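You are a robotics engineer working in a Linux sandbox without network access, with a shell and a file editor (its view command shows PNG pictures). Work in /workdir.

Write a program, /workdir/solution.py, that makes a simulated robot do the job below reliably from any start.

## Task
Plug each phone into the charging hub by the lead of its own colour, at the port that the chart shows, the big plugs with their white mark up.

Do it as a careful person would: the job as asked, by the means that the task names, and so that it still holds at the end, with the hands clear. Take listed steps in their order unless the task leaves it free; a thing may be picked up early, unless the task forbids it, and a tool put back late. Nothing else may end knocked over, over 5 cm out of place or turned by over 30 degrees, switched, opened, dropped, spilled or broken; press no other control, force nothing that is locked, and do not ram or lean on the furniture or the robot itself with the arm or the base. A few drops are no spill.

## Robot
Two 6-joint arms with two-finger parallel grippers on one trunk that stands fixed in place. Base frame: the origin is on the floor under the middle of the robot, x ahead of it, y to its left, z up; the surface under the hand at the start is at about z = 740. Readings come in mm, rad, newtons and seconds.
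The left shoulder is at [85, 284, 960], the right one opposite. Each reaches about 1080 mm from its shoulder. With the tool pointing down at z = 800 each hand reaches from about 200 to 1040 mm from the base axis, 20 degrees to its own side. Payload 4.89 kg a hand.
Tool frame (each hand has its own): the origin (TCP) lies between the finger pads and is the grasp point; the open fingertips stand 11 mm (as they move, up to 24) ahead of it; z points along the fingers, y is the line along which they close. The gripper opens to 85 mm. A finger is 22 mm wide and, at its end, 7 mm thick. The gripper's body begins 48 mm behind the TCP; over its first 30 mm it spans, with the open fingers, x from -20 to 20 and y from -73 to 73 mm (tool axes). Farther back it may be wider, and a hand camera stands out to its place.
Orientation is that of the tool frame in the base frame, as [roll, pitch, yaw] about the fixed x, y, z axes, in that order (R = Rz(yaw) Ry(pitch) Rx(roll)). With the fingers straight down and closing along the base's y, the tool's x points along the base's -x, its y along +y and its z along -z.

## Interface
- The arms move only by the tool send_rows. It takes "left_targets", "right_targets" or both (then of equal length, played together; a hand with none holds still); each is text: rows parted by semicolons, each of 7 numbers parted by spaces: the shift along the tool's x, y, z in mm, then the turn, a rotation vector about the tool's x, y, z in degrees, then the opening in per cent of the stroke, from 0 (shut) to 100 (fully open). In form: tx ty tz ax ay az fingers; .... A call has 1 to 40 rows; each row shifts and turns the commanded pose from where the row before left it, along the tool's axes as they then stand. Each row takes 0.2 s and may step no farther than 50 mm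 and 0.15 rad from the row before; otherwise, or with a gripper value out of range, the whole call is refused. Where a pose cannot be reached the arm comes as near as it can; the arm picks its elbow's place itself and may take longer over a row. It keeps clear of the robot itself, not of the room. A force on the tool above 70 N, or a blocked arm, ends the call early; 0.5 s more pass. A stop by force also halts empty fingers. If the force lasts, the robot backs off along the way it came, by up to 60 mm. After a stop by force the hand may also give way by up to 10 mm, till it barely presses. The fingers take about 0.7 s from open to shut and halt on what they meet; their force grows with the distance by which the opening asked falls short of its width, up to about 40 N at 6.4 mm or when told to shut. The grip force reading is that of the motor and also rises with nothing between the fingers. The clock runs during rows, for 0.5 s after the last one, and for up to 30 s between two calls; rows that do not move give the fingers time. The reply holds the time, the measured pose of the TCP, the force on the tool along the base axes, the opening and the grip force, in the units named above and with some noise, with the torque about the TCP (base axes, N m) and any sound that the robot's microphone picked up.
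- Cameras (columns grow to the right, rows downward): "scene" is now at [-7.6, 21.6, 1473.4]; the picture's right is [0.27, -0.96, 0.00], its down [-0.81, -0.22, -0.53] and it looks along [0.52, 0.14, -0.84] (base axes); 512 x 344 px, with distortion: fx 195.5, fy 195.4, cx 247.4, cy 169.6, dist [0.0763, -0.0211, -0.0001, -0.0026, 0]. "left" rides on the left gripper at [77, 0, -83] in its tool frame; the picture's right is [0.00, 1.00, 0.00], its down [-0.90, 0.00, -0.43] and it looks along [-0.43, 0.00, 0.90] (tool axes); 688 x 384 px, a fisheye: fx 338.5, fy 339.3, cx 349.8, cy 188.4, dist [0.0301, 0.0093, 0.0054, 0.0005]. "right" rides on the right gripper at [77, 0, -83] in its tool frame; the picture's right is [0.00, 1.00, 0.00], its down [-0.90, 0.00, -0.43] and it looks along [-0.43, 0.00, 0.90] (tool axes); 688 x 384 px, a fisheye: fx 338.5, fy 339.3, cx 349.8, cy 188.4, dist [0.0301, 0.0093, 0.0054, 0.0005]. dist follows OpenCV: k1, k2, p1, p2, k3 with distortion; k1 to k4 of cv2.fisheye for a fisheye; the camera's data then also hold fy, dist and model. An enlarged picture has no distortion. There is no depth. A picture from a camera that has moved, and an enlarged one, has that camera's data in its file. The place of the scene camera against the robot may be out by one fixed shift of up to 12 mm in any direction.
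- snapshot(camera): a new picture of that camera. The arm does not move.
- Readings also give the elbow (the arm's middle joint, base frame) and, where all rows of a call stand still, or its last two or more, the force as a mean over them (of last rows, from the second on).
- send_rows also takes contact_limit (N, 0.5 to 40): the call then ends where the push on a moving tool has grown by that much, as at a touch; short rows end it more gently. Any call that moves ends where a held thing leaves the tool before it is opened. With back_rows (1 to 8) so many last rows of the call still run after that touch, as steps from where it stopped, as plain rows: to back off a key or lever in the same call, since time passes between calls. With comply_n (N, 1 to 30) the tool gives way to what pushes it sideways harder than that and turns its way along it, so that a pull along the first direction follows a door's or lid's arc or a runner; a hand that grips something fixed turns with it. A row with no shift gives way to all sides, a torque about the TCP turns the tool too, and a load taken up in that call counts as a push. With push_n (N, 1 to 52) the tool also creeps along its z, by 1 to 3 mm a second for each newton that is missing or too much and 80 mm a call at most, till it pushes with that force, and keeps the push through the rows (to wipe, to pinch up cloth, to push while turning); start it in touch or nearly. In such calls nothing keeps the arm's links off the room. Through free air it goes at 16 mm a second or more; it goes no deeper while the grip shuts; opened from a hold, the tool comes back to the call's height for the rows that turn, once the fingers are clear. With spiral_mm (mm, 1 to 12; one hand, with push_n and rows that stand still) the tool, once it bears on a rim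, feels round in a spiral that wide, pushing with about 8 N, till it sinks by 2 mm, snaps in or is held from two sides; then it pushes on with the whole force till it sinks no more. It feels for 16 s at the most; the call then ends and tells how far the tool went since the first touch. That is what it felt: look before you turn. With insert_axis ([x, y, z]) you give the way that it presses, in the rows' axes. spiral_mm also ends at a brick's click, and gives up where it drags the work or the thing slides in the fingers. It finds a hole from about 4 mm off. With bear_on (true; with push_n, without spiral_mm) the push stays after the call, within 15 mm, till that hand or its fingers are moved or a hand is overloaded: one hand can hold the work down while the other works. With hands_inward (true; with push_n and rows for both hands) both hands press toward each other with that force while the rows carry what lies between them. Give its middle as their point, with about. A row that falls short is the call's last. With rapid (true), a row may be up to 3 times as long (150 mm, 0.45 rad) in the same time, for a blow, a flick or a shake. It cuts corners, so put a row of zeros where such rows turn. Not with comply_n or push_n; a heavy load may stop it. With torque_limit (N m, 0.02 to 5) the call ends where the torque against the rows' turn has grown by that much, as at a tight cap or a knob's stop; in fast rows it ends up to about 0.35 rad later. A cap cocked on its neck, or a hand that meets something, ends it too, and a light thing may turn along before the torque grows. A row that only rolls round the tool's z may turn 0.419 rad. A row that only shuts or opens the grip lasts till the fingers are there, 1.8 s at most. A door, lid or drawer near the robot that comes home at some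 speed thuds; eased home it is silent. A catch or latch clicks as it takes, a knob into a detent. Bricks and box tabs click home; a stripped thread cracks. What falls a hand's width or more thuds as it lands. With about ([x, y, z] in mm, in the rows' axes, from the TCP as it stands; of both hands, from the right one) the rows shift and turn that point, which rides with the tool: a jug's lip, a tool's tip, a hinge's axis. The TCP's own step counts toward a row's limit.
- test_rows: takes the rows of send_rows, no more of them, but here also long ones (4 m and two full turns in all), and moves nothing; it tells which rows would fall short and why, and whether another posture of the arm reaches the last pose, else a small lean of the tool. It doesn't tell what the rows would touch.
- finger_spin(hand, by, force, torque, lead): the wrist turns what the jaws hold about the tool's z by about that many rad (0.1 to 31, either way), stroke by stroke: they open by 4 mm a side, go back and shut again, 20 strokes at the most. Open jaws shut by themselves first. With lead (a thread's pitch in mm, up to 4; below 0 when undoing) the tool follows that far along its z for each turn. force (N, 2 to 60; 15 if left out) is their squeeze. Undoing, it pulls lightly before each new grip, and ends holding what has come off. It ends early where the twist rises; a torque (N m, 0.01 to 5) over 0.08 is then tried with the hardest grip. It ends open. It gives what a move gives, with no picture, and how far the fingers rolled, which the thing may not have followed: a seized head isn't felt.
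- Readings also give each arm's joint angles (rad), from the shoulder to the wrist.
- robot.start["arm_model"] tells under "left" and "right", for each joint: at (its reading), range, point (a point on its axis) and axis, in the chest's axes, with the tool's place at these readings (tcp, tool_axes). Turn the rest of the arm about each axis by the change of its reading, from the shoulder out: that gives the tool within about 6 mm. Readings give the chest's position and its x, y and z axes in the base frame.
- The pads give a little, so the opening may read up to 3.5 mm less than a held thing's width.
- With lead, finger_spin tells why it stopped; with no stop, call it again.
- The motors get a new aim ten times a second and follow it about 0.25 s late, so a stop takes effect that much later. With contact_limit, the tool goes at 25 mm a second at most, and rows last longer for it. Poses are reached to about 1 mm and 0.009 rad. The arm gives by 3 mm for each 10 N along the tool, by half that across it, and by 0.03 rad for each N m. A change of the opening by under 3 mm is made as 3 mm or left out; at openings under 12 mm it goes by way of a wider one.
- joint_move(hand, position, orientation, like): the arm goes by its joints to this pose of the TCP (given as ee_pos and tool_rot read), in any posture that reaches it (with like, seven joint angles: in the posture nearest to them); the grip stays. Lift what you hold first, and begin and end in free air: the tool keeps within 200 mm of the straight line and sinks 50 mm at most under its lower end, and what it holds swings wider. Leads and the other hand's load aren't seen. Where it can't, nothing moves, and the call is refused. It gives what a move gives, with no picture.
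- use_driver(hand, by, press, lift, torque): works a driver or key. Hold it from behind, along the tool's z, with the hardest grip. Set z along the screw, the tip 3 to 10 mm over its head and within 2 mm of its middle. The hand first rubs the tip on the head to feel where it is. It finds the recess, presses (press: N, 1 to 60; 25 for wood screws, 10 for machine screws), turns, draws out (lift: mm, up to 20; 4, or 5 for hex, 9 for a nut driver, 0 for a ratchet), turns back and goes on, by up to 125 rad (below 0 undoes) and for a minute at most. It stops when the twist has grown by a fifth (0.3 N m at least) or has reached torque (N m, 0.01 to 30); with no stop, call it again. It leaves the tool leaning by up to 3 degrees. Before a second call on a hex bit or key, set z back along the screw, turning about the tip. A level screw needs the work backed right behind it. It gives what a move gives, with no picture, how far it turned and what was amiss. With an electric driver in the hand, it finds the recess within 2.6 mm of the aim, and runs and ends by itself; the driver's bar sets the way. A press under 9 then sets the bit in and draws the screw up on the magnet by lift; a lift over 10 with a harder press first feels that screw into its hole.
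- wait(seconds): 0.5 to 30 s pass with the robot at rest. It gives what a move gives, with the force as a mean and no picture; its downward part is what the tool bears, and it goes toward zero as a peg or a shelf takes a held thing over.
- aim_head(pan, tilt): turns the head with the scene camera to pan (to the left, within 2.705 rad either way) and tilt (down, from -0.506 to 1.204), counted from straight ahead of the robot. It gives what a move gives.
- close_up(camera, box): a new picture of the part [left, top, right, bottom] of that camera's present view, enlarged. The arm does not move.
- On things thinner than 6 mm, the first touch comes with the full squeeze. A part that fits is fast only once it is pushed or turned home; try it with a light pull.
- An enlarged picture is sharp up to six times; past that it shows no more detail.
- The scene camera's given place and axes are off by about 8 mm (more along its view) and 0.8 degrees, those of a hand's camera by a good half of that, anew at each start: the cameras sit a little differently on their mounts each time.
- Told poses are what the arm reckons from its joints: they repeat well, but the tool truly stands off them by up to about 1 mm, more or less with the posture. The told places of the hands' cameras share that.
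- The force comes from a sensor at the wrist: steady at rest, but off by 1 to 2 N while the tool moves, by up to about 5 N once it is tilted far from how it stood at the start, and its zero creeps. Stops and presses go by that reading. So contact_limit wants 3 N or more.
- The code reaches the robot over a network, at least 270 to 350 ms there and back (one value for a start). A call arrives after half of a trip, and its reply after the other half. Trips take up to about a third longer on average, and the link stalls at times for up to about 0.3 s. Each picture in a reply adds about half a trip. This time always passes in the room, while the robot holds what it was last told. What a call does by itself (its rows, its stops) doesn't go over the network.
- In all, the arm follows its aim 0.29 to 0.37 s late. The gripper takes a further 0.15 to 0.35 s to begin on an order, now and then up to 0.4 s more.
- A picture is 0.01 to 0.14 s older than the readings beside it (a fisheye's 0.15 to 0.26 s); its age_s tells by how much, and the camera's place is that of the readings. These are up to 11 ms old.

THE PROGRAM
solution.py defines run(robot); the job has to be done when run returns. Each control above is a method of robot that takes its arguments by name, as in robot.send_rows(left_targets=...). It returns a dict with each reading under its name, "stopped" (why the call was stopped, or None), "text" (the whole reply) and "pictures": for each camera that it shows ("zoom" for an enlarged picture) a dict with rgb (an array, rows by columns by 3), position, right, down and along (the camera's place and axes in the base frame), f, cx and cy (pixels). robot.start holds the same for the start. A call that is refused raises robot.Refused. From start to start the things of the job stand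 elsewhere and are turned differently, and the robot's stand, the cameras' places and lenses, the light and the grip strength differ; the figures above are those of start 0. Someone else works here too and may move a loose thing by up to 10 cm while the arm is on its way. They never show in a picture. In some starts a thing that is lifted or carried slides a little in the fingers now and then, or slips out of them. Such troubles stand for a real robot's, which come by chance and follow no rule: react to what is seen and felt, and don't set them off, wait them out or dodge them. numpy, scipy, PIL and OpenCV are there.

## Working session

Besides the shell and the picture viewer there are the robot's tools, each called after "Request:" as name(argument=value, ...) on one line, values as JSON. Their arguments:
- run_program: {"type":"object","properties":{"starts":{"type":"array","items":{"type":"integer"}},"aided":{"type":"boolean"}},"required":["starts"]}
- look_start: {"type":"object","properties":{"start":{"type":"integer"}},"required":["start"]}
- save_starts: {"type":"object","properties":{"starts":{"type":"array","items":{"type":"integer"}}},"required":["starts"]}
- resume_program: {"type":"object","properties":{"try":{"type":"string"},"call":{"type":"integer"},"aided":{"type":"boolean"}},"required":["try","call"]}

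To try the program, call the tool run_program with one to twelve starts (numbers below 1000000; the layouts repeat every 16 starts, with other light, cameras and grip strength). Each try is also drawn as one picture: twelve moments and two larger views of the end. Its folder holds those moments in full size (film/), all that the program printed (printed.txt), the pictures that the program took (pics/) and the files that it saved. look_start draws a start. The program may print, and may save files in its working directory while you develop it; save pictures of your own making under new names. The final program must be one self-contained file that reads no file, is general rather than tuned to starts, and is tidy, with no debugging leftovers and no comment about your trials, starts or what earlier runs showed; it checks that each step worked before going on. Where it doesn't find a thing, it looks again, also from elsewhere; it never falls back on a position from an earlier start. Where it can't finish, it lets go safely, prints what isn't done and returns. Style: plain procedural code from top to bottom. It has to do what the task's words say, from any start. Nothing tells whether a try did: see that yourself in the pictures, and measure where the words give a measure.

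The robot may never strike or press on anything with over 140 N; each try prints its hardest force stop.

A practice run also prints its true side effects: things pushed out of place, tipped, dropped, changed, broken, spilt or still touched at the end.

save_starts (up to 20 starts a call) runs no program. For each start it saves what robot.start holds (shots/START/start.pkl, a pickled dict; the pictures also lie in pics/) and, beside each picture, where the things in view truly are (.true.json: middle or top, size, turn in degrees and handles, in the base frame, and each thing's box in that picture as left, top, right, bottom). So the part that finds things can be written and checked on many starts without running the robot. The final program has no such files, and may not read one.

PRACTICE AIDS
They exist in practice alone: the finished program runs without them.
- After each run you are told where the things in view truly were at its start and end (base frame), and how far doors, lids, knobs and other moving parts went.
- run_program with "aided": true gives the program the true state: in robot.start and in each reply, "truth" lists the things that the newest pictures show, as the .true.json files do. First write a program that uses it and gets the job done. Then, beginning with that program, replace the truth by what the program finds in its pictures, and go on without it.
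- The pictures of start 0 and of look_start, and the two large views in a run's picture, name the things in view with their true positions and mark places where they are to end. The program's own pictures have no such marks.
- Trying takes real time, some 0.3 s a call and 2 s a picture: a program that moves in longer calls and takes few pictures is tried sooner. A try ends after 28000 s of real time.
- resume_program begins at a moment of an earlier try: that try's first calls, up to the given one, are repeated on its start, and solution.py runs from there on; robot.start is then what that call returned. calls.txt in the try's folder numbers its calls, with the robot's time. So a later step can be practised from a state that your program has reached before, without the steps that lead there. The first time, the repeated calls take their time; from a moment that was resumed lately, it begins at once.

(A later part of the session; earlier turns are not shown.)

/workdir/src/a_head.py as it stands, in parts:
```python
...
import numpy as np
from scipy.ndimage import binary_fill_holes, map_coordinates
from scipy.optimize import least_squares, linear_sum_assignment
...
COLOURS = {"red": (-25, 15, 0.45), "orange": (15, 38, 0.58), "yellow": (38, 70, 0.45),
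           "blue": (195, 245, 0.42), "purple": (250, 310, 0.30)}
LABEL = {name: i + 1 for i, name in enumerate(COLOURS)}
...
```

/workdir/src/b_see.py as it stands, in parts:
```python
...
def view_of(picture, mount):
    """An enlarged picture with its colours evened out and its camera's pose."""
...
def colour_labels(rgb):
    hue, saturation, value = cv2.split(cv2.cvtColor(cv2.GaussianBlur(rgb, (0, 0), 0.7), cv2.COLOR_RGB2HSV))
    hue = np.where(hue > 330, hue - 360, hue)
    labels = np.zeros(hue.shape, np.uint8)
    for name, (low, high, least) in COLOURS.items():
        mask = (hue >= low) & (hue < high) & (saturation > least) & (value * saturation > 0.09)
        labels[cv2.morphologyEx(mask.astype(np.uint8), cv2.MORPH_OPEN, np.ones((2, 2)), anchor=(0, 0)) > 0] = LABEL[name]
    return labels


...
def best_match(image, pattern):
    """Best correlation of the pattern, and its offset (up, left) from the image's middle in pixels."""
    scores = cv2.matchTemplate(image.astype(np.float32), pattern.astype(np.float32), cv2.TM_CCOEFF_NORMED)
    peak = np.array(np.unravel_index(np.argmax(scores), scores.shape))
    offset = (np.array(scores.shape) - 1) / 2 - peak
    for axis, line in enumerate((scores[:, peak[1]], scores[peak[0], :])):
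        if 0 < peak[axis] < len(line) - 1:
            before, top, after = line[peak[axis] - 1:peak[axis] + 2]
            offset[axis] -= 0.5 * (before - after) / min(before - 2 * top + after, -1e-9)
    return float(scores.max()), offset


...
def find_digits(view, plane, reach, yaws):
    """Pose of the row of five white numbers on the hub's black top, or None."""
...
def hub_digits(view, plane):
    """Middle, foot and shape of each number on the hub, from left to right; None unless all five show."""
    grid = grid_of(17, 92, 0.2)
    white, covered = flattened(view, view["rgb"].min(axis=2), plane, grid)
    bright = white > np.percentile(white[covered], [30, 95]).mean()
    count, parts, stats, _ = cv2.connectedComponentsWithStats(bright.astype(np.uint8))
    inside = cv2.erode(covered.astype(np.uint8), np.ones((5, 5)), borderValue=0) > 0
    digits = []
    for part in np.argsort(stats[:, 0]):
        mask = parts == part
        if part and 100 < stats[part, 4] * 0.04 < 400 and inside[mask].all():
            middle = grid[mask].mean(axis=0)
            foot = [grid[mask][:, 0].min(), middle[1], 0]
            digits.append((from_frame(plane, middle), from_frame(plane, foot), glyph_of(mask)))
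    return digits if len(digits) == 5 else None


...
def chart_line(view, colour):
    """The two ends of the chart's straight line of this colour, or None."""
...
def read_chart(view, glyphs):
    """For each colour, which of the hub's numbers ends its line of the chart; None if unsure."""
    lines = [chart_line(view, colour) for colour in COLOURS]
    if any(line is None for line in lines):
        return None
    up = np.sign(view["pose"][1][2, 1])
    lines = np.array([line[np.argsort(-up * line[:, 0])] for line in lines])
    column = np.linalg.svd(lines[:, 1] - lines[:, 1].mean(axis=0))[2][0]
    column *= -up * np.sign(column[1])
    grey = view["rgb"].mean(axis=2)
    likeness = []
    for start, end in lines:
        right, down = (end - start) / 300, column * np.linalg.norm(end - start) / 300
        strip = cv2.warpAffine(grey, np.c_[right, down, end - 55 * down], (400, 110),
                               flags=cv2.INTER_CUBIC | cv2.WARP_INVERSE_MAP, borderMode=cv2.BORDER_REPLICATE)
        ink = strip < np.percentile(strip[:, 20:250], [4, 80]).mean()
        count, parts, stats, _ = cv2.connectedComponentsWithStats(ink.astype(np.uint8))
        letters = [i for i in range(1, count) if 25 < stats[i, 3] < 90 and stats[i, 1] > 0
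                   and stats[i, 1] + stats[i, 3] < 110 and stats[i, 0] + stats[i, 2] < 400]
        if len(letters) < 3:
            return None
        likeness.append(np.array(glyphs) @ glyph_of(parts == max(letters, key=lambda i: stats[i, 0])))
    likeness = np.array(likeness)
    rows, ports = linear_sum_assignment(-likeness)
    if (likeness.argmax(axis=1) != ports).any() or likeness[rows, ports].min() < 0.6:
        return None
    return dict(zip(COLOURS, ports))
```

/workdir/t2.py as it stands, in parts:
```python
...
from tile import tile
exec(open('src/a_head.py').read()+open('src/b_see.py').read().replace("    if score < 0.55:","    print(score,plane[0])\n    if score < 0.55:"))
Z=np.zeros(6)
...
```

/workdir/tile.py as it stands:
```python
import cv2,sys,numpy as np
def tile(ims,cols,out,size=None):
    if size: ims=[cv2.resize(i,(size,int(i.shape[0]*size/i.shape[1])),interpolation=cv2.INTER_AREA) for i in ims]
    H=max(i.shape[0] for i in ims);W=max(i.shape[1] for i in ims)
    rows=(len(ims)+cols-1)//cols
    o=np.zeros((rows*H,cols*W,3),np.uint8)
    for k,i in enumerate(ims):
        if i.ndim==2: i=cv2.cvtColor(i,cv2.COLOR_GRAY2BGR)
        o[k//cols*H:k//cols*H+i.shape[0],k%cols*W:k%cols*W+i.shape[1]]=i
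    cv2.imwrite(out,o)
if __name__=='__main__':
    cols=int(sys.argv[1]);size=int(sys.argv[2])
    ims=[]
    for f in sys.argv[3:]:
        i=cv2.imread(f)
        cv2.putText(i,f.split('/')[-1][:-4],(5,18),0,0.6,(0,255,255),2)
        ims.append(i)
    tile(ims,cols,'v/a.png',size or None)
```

View /workdir/v/a.png

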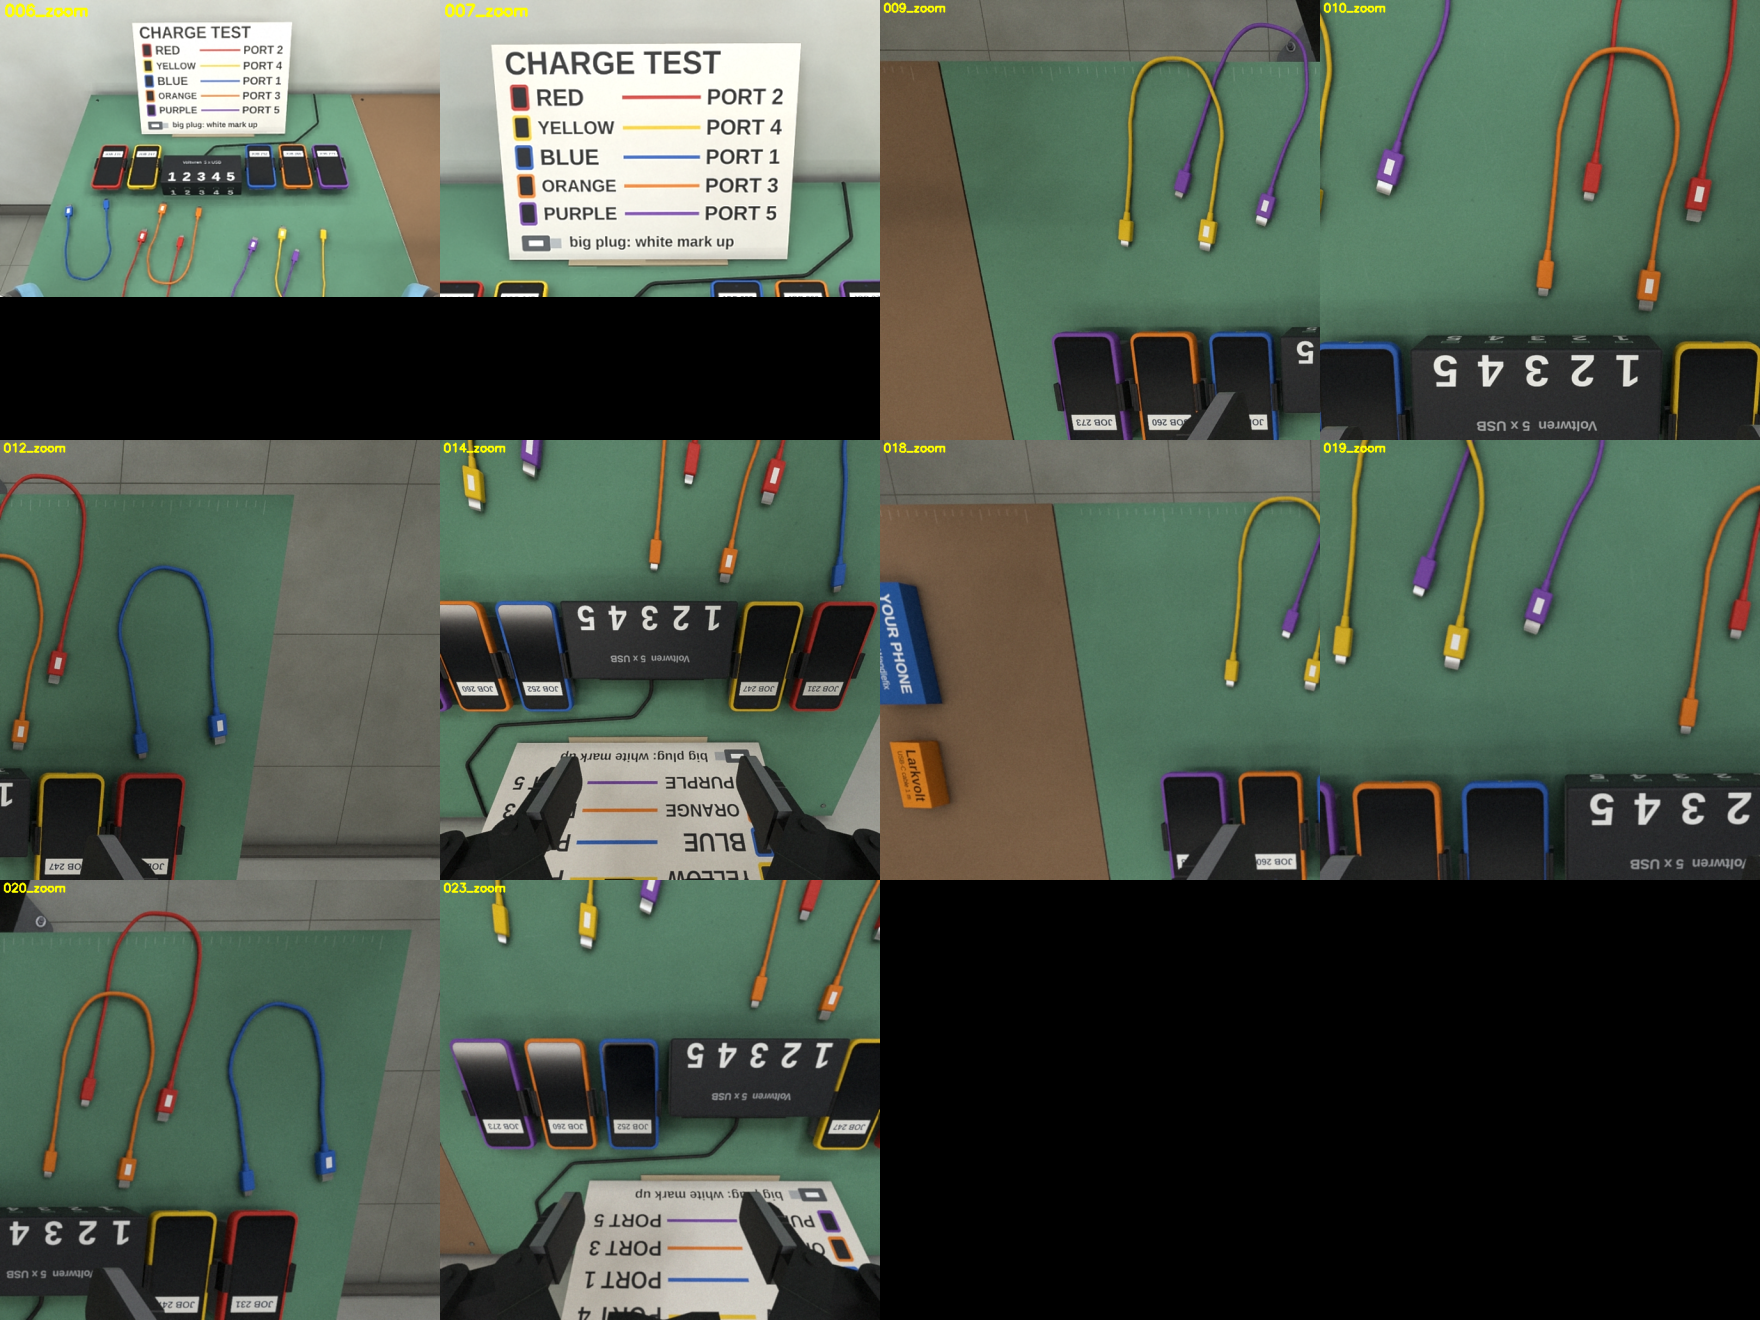

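```bash
cd /workdir && python3 - <<'E'
s=open('src/b_see.py').read()
s=s.replace("""    scores = cv2.matchTemplate(image.astype(np.float32), pattern.astype(np.float32), cv2.TM_CCOEFF_NORMED)
""","""    grain = np.indices(image.shape).sum(axis=0) % 2 * 0.02
    scores = cv2.matchTemplate(np.float32(image + grain), np.float32(pattern), cv2.TM_CCOEFF_NORMED)
""")
s=s.replace("""labels[cv2.morphologyEx(mask.astype(np.uint8), cv2.MORPH_OPEN, np.ones((2, 2)), anchor=(0, 0)) > 0] = LABEL[name]""","""labels[binary_opening(mask, np.ones((2, 2)))] = LABEL[name]""")
open('src/b_see.py','w').write(s)
s=open('src/a_head.py').read()
s=s.replace("import binary_fill_holes, map","import binary_fill_holes, binary_opening, map")
open('src/a_head.py','w').write(s)
E
python3 t1.py; cat t2.py
```

```text
runs/006_start1/log.pkl [593.43 -47.62 795.  ] 0.0 0.15831851959228516
 hand [596.99 -47.52 795.  ] 0.0
  {'red': np.int64(1), 'orange': np.int64(2), 'yellow': np.int64(3), 'blue': np.int64(0), 'purple': np.int64(4)} None
   red (array([  0.3 , 233.65,  31.  ]), np.float64(0.0))   orange None   yellow (array([  0.03, 147.39,  31.  ]), np.float64(-0.5))   blue (array([  -0.33, -146.56,   31.  ]), np.float64(-0.5))   purple None0.6240715980529785
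runs/006_start2/log.pkl [577.42   4.61 795.  ] 0.0 0.10712623596191406
 hand [602.53  -0.83 795.  ] 2.0
  {'red': np.int64(1), 'orange': np.int64(2), 'yellow': np.int64(3), 'blue': np.int64(0), 'purple': np.int64(4)} None
   red (array([  7.41, 237.05,  31.  ]), np.float64(0.5))   orange None   yellow (array([  4.94, 148.98,  31.  ]), np.float64(0.5))   blue (array([  -4.06, -146.88,   31.  ]), np.float64(0.0))   purple None0.5991287231445312
runs/006_start3/log.pkl [547.    51.72 795.  ] 0.0 0.1041111946105957
 hand [549.18  52.26 795.  ] 0.0
  {'red': np.int64(1), 'orange': np.int64(2), 'yellow': np.int64(3), 'blue': np.int64(0), 'purple': np.int64(4)} None
   red (array([ -1.02, 233.87,  31.  ]), np.float64(0.5))   orange (array([  -0.07, -232.36,   31.  ]), np.float64(-1.0))   yellow (array([ -0.61, 147.05,  31.  ]), np.float64(0.0))   blue (array([  -0.02, -145.84,   31.  ]), np.float64(0.0))   purple None0.5997045040130615
runs/006_start6/log.pkl [620.12 -55.29 795.  ] 4.0 0.11158537864685059
 hand [597.61 -51.6  795.  ] 0.0
  {'red': np.int64(1), 'orange': np.int64(2), 'yellow': np.int64(3), 'blue': np.int64(0), 'purple': np.int64(4)} None
   red (array([  1.51, 241.98,  31.  ]), np.float64(0.0))   orange None   yellow (array([  1.26, 151.58,  31.  ]), np.float64(0.0))   blue (array([   0.59, -148.8 ,   31.  ]), np.float64(-0.5))   purple None0.5877079963684082
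runs/006_start7/log.pkl [597.37 100.64 795.  ] 0.0 0.10679244995117188
 hand [591.18 103.61 795.  ] 2.0
  {'red': np.int64(1), 'orange': np.int64(2), 'yellow': np.int64(3), 'blue': np.int64(0), 'purple': np.int64(4)} None
   red None   orange (array([  -6.73, -243.29,   31.  ]), np.float64(0.5))   yellow (array([  6.16, 153.79,  31.  ]), np.float64(0.0))   blue (array([  -3.49, -151.71,   31.  ]), np.float64(0.5))   purple None0.598564624786377
runs/006_start9/log.pkl [539.47  44.03 795.  ] 0.0 0.11130905151367188
 hand [548.89  48.02 795.  ] 0.0
  None None
   red (array([ -0.89, 237.22,  31.  ]), np.float64(0.0))   orange (array([   0.97, -235.24,   31.  ]), np.float64(-1.5))   yellow (array([ -0.38, 148.87,  31.  ]), np.float64(0.0))   blue (array([   0.63, -148.69,   31.  ]), np.float64(0.5))   purple None0.5896151065826416
[True, True, True, True, False, True, True]
[ 8.02  2.35  1.22  0.04 -0.12 -0.16] [[646.56 172.15 794.11]
 [647.3  136.11 794.1 ]
 [647.79  99.31 794.12]
 [647.49  63.09 794.12]
 [648.1   28.52 794.12]] 0.07732558776516557
[True, True, True, True, False, True, True]
[ 7.98  2.46  0.86  0.06 -0.11 -0.23] [[646.57 172.25 794.05]
 [647.2  136.13 794.13]
 [647.77  99.29 794.16]
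 [647.48  62.99 794.21]
 [648.11  28.38 794.23]] 0.07838696765220053
[array([631.  , 250.15, 769.36]), array([631.  , 251.12, 767.97]), array([631. , 249.3, 767.3])] (array([629.41, 249.98, 770.58]), np.float64(0.10044167506250179))
import pickle,glob,time
from tile import tile
exec(open('src/a_head.py').read()+open('src/b_see.py').read().replace("    if score < 0.55:","    print(score,plane[0])\n    if score < 0.55:"))
Z=np.zeros(6)
L=pickle.load(open('runs/006_start9/log.pkl','rb'))
v=view_of(L[6],Z)
row=(np.array([531,48,740.]),np.eye(3))
find_phone(v,'yellow',row)
a=flattened(v,v['rgb'],nudged(row,[71,0,36.5,0,0,0]),grid_of(150,430,1))[0]
b=flattened(v,v['labels'],nudged(row,[71,0,36.5,0,0,0]),grid_of(150,430,1))[0]
c=view_of(L[2],Z)
tile([np.clip(a[...,::-1]*255,0,255).astype(np.uint8),b*50,L[2]['rgb'][...,::-1],c['labels']*50],2,'v/a.png')
print([chart_line(c,k) for k in COLOURS])
```

```bash
cd /workdir && cat > t2.py <<'E'
import pickle,glob,time
from tile import tile
S=[]
exec(open('src/a_head.py').read()+open('src/b_see.py').read().replace("        count, parts, stats, _ = cv2.connectedComponentsWithStats(ink","        S.append(np.clip(strip*255,0,255).astype(np.uint8));S.append(ink.astype(np.uint8)*255)\n        count, parts, stats, _ = cv2.connectedComponentsWithStats(ink").replace("    rows, ports = linear","    print(likeness.round(2))\n    rows, ports = linear"))
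Z=np.zeros(6)
for s in (9,1):
    L=pickle.load(open('runs/006_start%d/log.pkl'%s,'rb'))
    v=view_of(L[1],Z)
    p=find_digits(v,(np.array([640,0,795.]),np.eye(3)),(200,350),range(-24,25,4))
    v=view_of(L[6],Z)
    p=find_digits(v,p,(35,35),range(-4,5,2))
    d=hub_digits(v,p)
    c=view_of(L[2],Z)
    print([chart_line(c,k).round() for k in COLOURS])
    print(read_chart(c,[x[2] for x in d]))
tile(S,4,'v/a.png')
E
python3 t2.py
```

```text
[array([[213., 113.],
       [302., 113.]]), array([[299., 215.],
       [216., 217.]]), array([[213., 148.],
       [301., 148.]]), array([[215., 182.],
       [301., 182.]]), array([[216., 248.],
       [300., 248.]])]
[[ 0.31  0.95  0.49 -0.2  -0.02]
 [ 0.05  0.52  0.96  0.    0.49]
 [ 0.04 -0.32 -0.14  0.31  0.12]
 [ 0.94  0.43  0.21 -0.04 -0.02]
 [-0.05  0.    0.43 -0.17  0.96]]
None
[array([[289.,  90.],
       [376.,  90.]]), array([[287., 191.],
       [369., 192.]]), array([[288., 124.],
       [374., 125.]]), array([[287., 158.],
       [371., 159.]]), array([[286., 223.],
       [367., 224.]])]
[[ 0.36  0.98  0.52 -0.17 -0.03]
 [ 0.1   0.54  0.99  0.03  0.46]
 [-0.17 -0.15  0.08  0.98 -0.1 ]
 [ 0.98  0.43  0.13 -0.07 -0.08]
 [-0.06 -0.02  0.46 -0.1   0.98]]
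{'red': np.int64(1), 'orange': np.int64(2), 'yellow': np.int64(3), 'blue': np.int64(0), 'purple': np.int64(4)}
```

View /workdir/v/a.png

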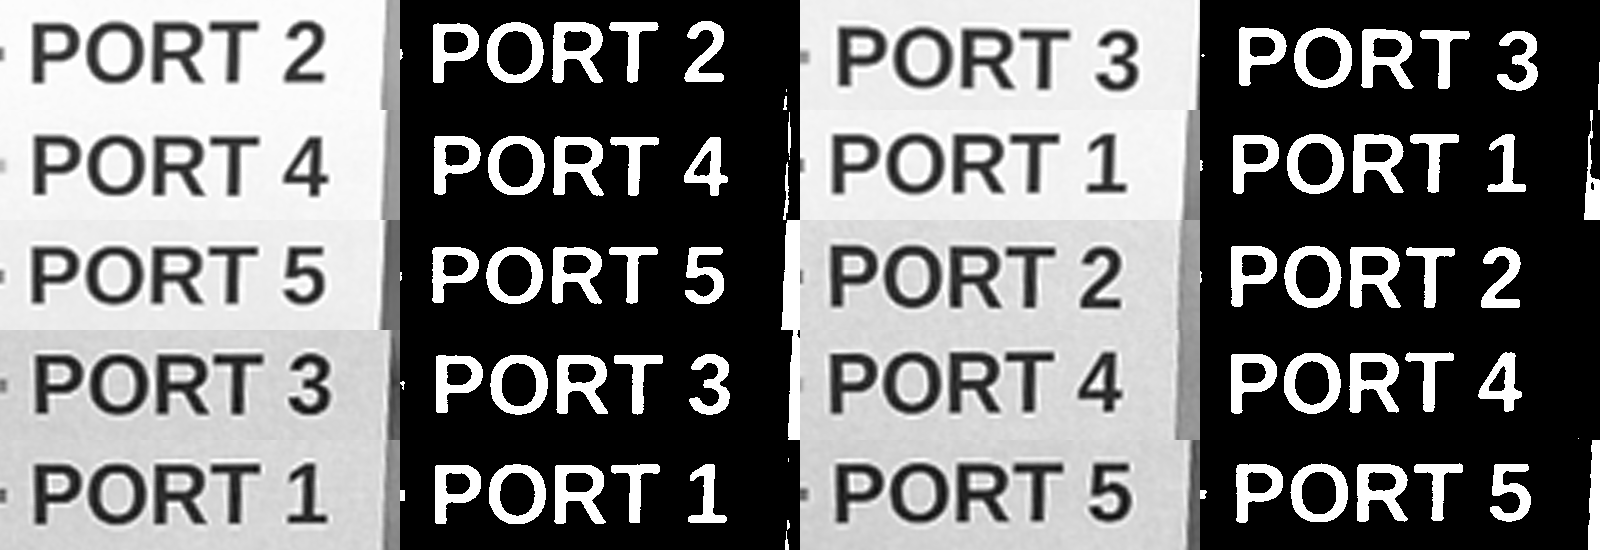

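```bash
cd /workdir && python3 - <<'E'
s=open('src/b_see.py').read()
s=s.replace("""        letters = [i for i in range(1, count) if 25 < stats[i, 3] < 90 and stats[i, 1] > 0
                   and stats[i, 1] + stats[i, 3] < 110 and stats[i, 0] + stats[i, 2] < 400]
""","""        letters = [i for i, (left, top, width, height, area) in enumerate(stats)
                   if area > 350 and width > 22 and 40 < height < 85 and 0 < top < 110 - height and left + width < 400]
""").replace("count, parts, stats, _ = cv2.connectedComponentsWithStats(ink","_, parts, stats, _ = cv2.connectedComponentsWithStats(ink").replace("count, parts, stats, _ = cv2.connectedComponentsWithStats(bright","_, parts, stats, _ = cv2.connectedComponentsWithStats(bright")
open('src/b_see.py','w').write(s)
E
python3 t1.py | grep -E "red'|None None"; python3 tile.py 4 440 runs/003_start0/pics/0[345]*zoom*.png; ls runs/005_start0/pics runs/004_start0/pics | grep png
```

```text
  {'red': np.int64(1), 'orange': np.int64(2), 'yellow': np.int64(3), 'blue': np.int64(0), 'purple': np.int64(4)} None
  {'red': np.int64(1), 'orange': np.int64(2), 'yellow': np.int64(3), 'blue': np.int64(0), 'purple': np.int64(4)} None
  {'red': np.int64(1), 'orange': np.int64(2), 'yellow': np.int64(3), 'blue': np.int64(0), 'purple': np.int64(4)} None
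  {'red': np.int64(1), 'orange': np.int64(2), 'yellow': np.int64(3), 'blue': np.int64(0), 'purple': np.int64(4)} None
  {'red': np.int64(1), 'orange': np.int64(2), 'yellow': np.int64(3), 'blue': np.int64(0), 'purple': np.int64(4)} None
  {'red': np.int64(1), 'orange': np.int64(2), 'yellow': np.int64(3), 'blue': np.int64(0), 'purple': np.int64(4)} None
000_left.png
000_right.png
000_scene.png
021_zoom.png
023_zoom.png
026_zoom.png
028_zoom.png
029_zoom.png
032_zoom.png
034_zoom.png
037_zoom.png
038_zoom.png
048_zoom.png
052_zoom.png
053_zoom.png
000_left.png
000_right.png
000_scene.png
039_zoom.png
081_zoom.png
```

View /workdir/v/a.png

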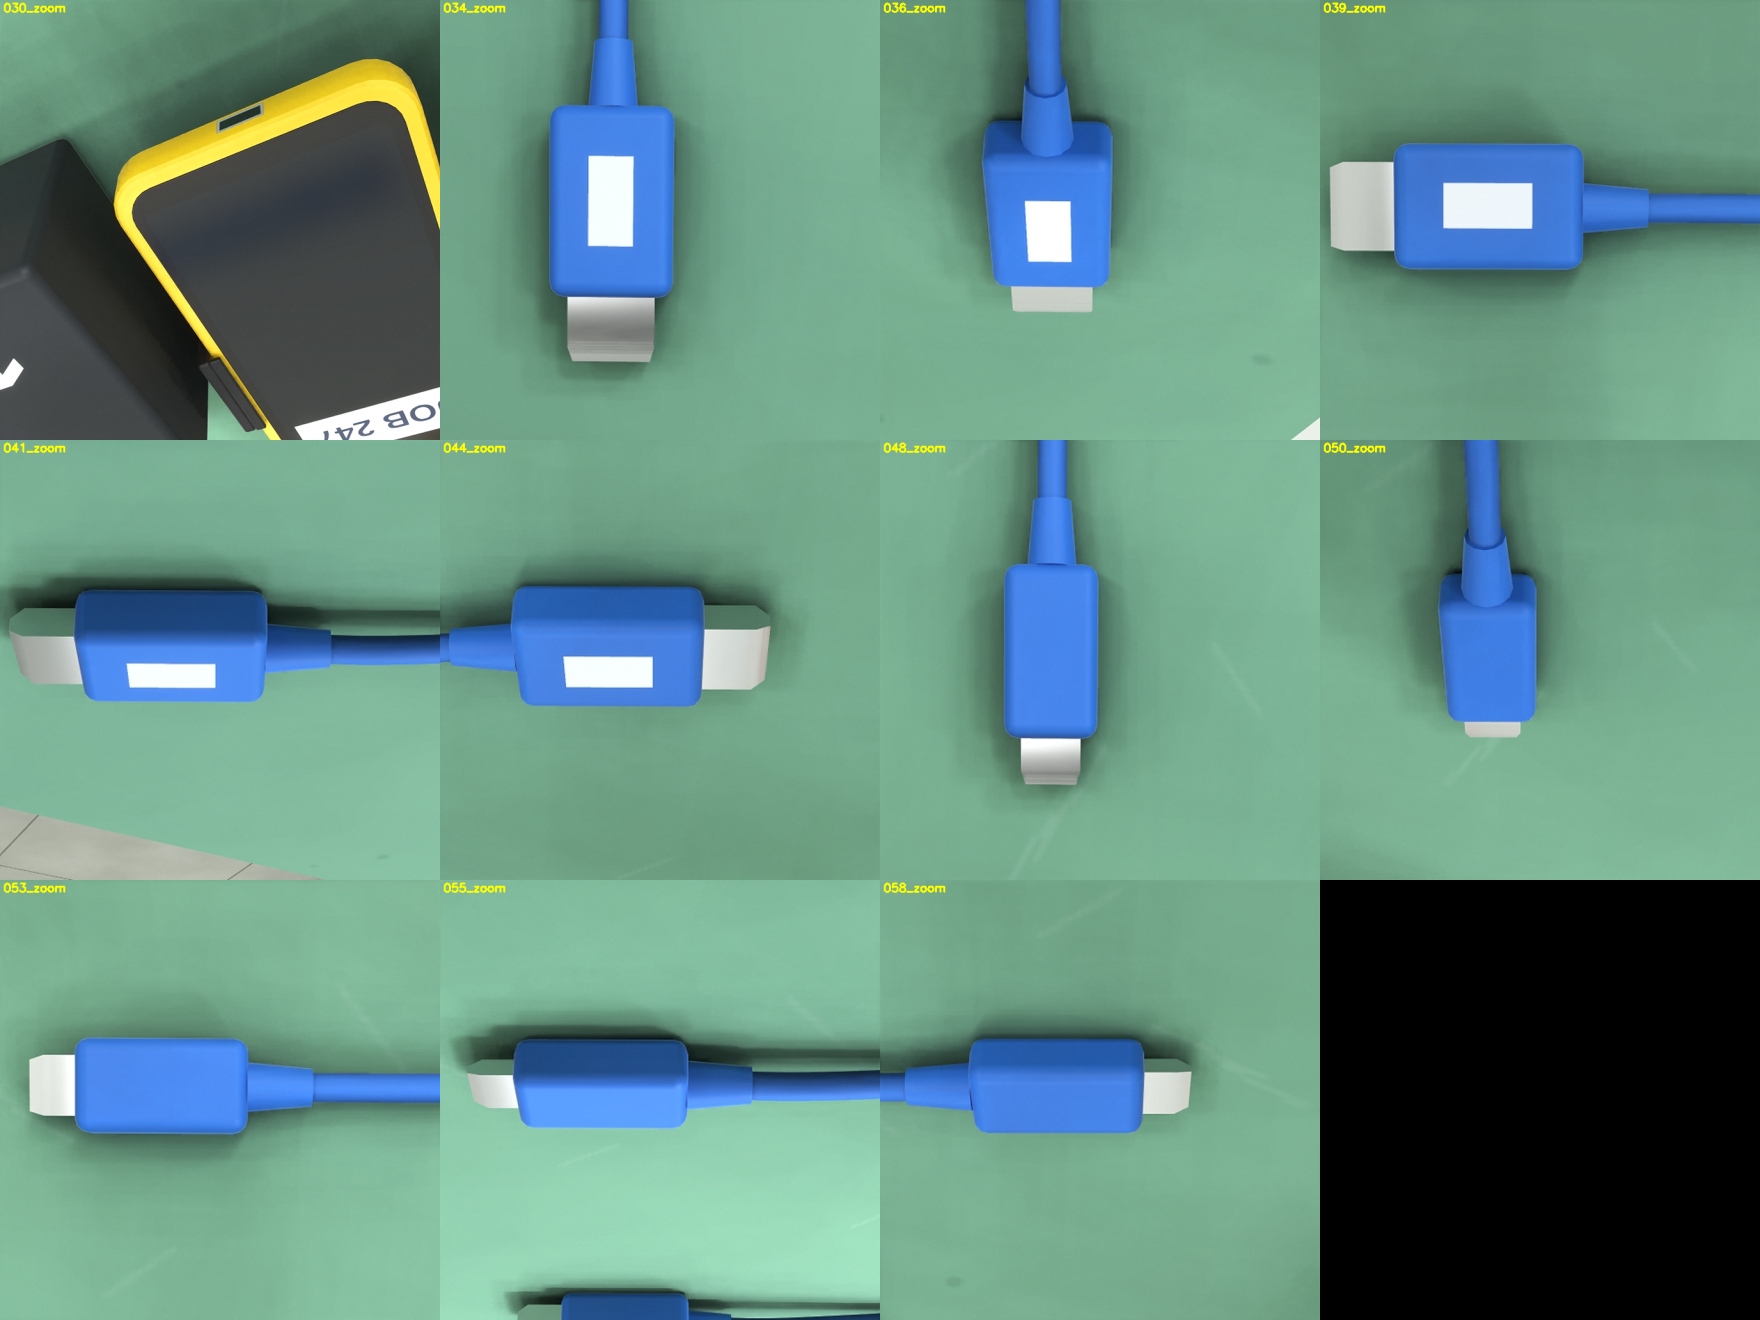

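```bash
cd /workdir && python3 tile.py 4 440 runs/005_start0/pics/0*zoom*.png runs/004_start0/pics/0*zoom*.png; ls runs/005_start0/pics/0*zoom*.png runs/004_start0/pics/0*zoom*.png; ls runs/004_start0 runs/005_start0; cat m3.py; head -60 runs/004_start0/printed.txt | cut -c1-220
```

```text
runs/004_start0/pics/021_zoom.png
runs/004_start0/pics/023_zoom.png
runs/004_start0/pics/026_zoom.png
runs/004_start0/pics/028_zoom.png
runs/004_start0/pics/029_zoom.png
runs/004_start0/pics/032_zoom.png
runs/004_start0/pics/034_zoom.png
runs/004_start0/pics/037_zoom.png
runs/004_start0/pics/038_zoom.png
runs/004_start0/pics/048_zoom.png
runs/004_start0/pics/052_zoom.png
runs/004_start0/pics/053_zoom.png
runs/005_start0/pics/039_zoom.png
runs/005_start0/pics/081_zoom.png
runs/004_start0:
calls.txt
film
film.png
log.pkl
pics
printed.txt
solution.py

runs/005_start0:
calls.txt
film
film.png
log.pkl
pics
printed.txt
solution.py
from cal0 import *
c=np.load('c0.npy')
def sdf(q,d):
    a,b,h,r,l,r1,r2,rc=d
    e=np.abs(q)-[a-r,b-r,h-r]
    box=np.linalg.norm(np.maximum(e,0),axis=-1)+np.minimum(e.max(-1),0)-r
    s=-q[...,0]-a;rad=np.hypot(q[...,1],q[...,2])
    cone=np.maximum(rad-(r1+(r2-r1)*s/l),np.maximum(s-l,-s-1))
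    cord=np.maximum(rad-rc,-s)
    return np.minimum(np.minimum(box,cone),cord)
for tag,X0,d0 in (('big',[494,409,744.5],[13,8.5,4.5,1.5,9,3.3,2.7,2]),('small',[538,330.5,744],[12,6.5,4,1.5,9,3.3,2.7,2])):
    O=[];D=[];K=[]
    for k,p in enumerate([p for p in L if p['tag']==tag]):
        im=p['rgb'].astype(float)
        s=(im[...,2]-im[...,1])/(im.sum(2)+1)
        up=cv2.resize(s,None,fx=2,fy=2)
        m=(up>0.065).astype(np.uint8)
        cs=max(cv2.findContours(m,cv2.RETR_EXTERNAL,cv2.CHAIN_APPROX_NONE)[0],key=len)[::12,0]/2-.25
        o,A=cam(p,c)
        d=np.c_[(cs-[p['cx'],p['cy']])/p['f'],np.ones(len(cs))]@A.T;d/=np.linalg.norm(d,axis=1)[:,None]
        t=((np.array(X0)-o)*d).sum(1)
        near=o+d*t[:,None]
        ok=np.linalg.norm(near-X0,axis=1)<25
        O.append(near[ok]);D.append(d[ok]);K+=[k]*ok.sum()
    O=np.vstack(O);D=np.vstack(D);K=np.array(K)
    T=np.arange(-20,20,.25)
    def res(x):
        R=Rot.from_euler('ZYX',x[3:6],degrees=True).as_matrix()
        sh=np.vstack([np.zeros(3),x[14:].reshape(-1,3)])[K]
        q=((O+sh)[:,None]+T[None,:,None]*D[:,None]-x[:3])@R
        return np.r_[sdf(q,x[6:14]).min(1),x[14:]*.3]
    s=least_squares(res,np.r_[X0,29,0,0,d0,np.zeros(12)],loss='soft_l1',f_scale=.1)
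    print(tag,s.x[:6],s.x[6:14],'\n',s.x[14:],np.std(s.fun))
    x=s.x;R=Rot.from_euler('ZYX',x[3:6],degrees=True).as_matrix()
    p=[p for p in L if p['tag']==tag][0]
    a=warp(p,c,x[:3]+R[:,2]*x[8],-R[:,1],-R[:,0],500,1000,.05)[0]
    b=warp(p,c,x[:3]+R[:,2]*(2.2 if tag=='big' else 1.3),-R[:,1],-R[:,0],500,1000,.05)[0]
    cv2.imwrite(f'v/{tag}.png',np.hstack([a,b])[:,:,::-1])
go left [600 380 800] -> [599.9, 380.2, 799.9] [3.142, 0.0, -3.142] F [0.18, -0.14, -0.99] M [0.0, -0.05, 0.02] w 85.2 0.1 None 1.61 2.5
go left [600 380 772] -> [600.2, 380.1, 772.2] [-3.14, -0.002, -3.142] F [-0.14, -0.66, -0.82] M [0.15, -0.03, 0.02] w 0.0 23.4 None 2.37 4.9
go left [600 380 750] -> [600.1, 380.3, 763.7] [3.142, -0.002, -3.142] F [-0.6, -0.7, -0.2] M [0.1, -0.11, 0.01] w 0.0 23.4 stopped in row 8 (left hand): the force on the tool changed by as much as was asked; the command
  touch 0 [600.1, 380.3, 763.7] [-0.91, -0.47, -0.39] 0.0
go left [600 380 772] -> [600.0, 380.1, 771.9] [3.14, 0.005, -3.142] F [-0.2, -0.39, -0.88] M [0.0, 0.0, 0.0] w 14.8 0.0 None 1.4 11.2
go left [600 380 750] -> [600.4, 379.9, 764.0] [3.14, 0.005, -3.142] F [0.4, -0.6, -0.3] M [0.07, 0.06, 0.02] w 14.8 0.1 stopped in row 8 (left hand): the force on the tool changed by as much as was asked; the commanded 
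  touch 18 [600.4, 379.9, 764.0] [0.34, -0.91, -0.92] 14.8
go left [600 380 772] -> [600.0, 379.9, 772.2] [-3.14, -0.003, -3.141] F [-0.04, -0.03, -0.72] M [0.03, 0.0, 0.01] w 30.0 0.0 None 1.31 17.4
go left [600 380 750] -> [599.8, 379.8, 763.3] [-3.141, -0.003, -3.141] F [0.1, -0.1, -0.9] M [0.03, -0.01, 0.01] w 30.0 0.1 stopped in row 8 (left hand): the force on the tool changed by as much as was asked; the comman
  touch 35 [599.8, 379.8, 763.4] [0.0, -0.32, -1.2] 30.0
go left [600 380 772] -> [599.7, 380.1, 771.6] [-3.14, -0.003, -3.141] F [0.74, -0.09, -0.96] M [0.0, 0.13, 0.01] w 42.8 0.1 None 1.49 23.7
go left [600 380 750] -> [599.6, 379.6, 761.8] [-3.141, -0.003, -3.139] F [0.0, 0.5, -0.8] M [-0.06, 0.01, 0.03] w 42.8 0.1 stopped in row 9 (left hand): the force on the tool changed by as much as was asked; the command
  touch 50 [599.7, 379.6, 761.8] [0.02, 0.61, -0.98] 42.8
go left [600 380 800] -> [599.7, 380.7, 800.4] [3.14, 0.005, -3.14] F [-0.82, -1.09, -1.0] M [0.21, -0.07, 0.03] w 32.0 0.0 None 1.06 29.4
go left [494 409 800] -> [493.9, 409.0, 800.4] [3.14, 0.003, -2.637] F [-0.4, -0.35, -0.96] M [0.1, 0.02, 0.01] w 32.0 0.1 None 1.29 31.6
go left [494 409 765] -> [494.2, 408.7, 764.6] [3.14, 0.0, -2.637] F [-0.77, -0.7, -0.5] M [0.11, -0.16, 0.01] w 32.0 0.1 None 1.22 34.1
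go left [494 409 765] -> [494.2, 408.8, 764.7] [3.14, 0.0, -2.637] F [-1.13, -0.86, -0.27] M [0.12, -0.14, 0.01] w 16.8 40.1 None 2.32 37.3
go left [494 409 850] -> [493.8, 409.4, 850.1] [3.14, 0.0, -2.637] F [-0.84, -0.62, -0.48] M [0.09, -0.08, 0.01] w 16.8 39.8 None 4.68 40.3
go left [540 290 850] -> [540.2, 290.8, 850.7] [-3.135, -0.004, -2.876] F [-0.53, -0.73, -0.6] M [0.06, -0.13, 0.02] w 16.8 39.6 None 5.1 44.2
go left [560 172 850] -> [560.4, 171.7, 849.8] [-3.14, 0.0, -3.14] F [-0.23, 0.08, -0.77] M [-0.06, -0.03, 0.0] w 16.8 39.8 None 5.81 47.5
go left [600.  172.  790.5] -> [600.1, 173.0, 790.0] [3.135, -0.002, -3.14] F [-0.21, -0.39, -1.15] M [0.03, -0.14, 0.02] w 16.8 39.7 None 4.72 50.2
[{'name': 'blue lead', 'centre': [471.0, 228.0, 768.0], 'corners': [[400.0, 225.0, 764.0], [405.0, 210.0, 788.0], [580.0, 173.0, 770.0], [529.0, 306.0, 747.0]], 'top_z': 805.0}, {'name': 'big blue plug', 'centre': [600.0
go left [606.  172.  790.5] -> [606.0, 171.4, 791.2] [-3.14, 0.002, -3.14] F [-0.79, -0.7, -0.75] M [0.09, -0.14, 0.01] w 16.8 39.5 None 4.72 53.5
go left [609.  172.  790.5] -> [608.6, 172.1, 790.2] [-3.14, 0.0, 3.134] F [-2.69, -0.09, -0.14] M [-0.06, -0.07, 0.01] w 16.8 40.1 None 2.31 55.4
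go left [612.  172.  790.5] -> [610.9, 171.7, 791.2] [-3.14, -0.005, -3.14] F [-6.98, -1.21, 2.0] M [0.06, 0.0, 0.0] w 16.8 39.5 None 2.51 57.2
go left [615.  172.  790.5] -> [612.9, 172.2, 791.4] [3.14, -0.004, 3.142] F [-14.34, -0.96, 4.41] M [0.12, 0.05, 0.02] w 16.8 39.1 None 2.31 59.2
go left [618.  172.  790.5] -> [617.4, 171.7, 791.5] [3.138, -0.005, 3.142] F [-16.53, -0.76, 7.9] M [0.12, 0.09, 0.03] w 16.8 39.6 None 2.93 61.2
go left [621.  172.  790.5] -> [617.4, 171.8, 791.5] [3.14, -0.007, 3.142] F [-26.66, 0.84, 12.76] M [0.17, 0.33, 0.05] w 16.8 39.3 None 2.15 63.0
go left [624.  172.  790.5] -> [619.0, 171.8, 790.3] [3.14, -0.014, 3.14] F [-41.56, 0.86, 15.55] M [0.06, 0.64, 0.1] w 16.8 40.1 None 2.8 65.2
go left [619.  171.8 790.3] -> [618.9, 171.8, 790.4] [3.142, -0.014, 3.141] F [0.29, -0.45, -0.44] M [0.03, 0.06, 0.02] w 29.6 0.2 None 3.38 69.5
go left [619.  171.8 870.3] -> [629.5, 172.7, 867.4] [3.14, 0.021, -3.141] F [0.14, -0.27, -0.25] M [0.04, 0.13, 0.0] w 29.6 0.0 None 1.29 71.3
```

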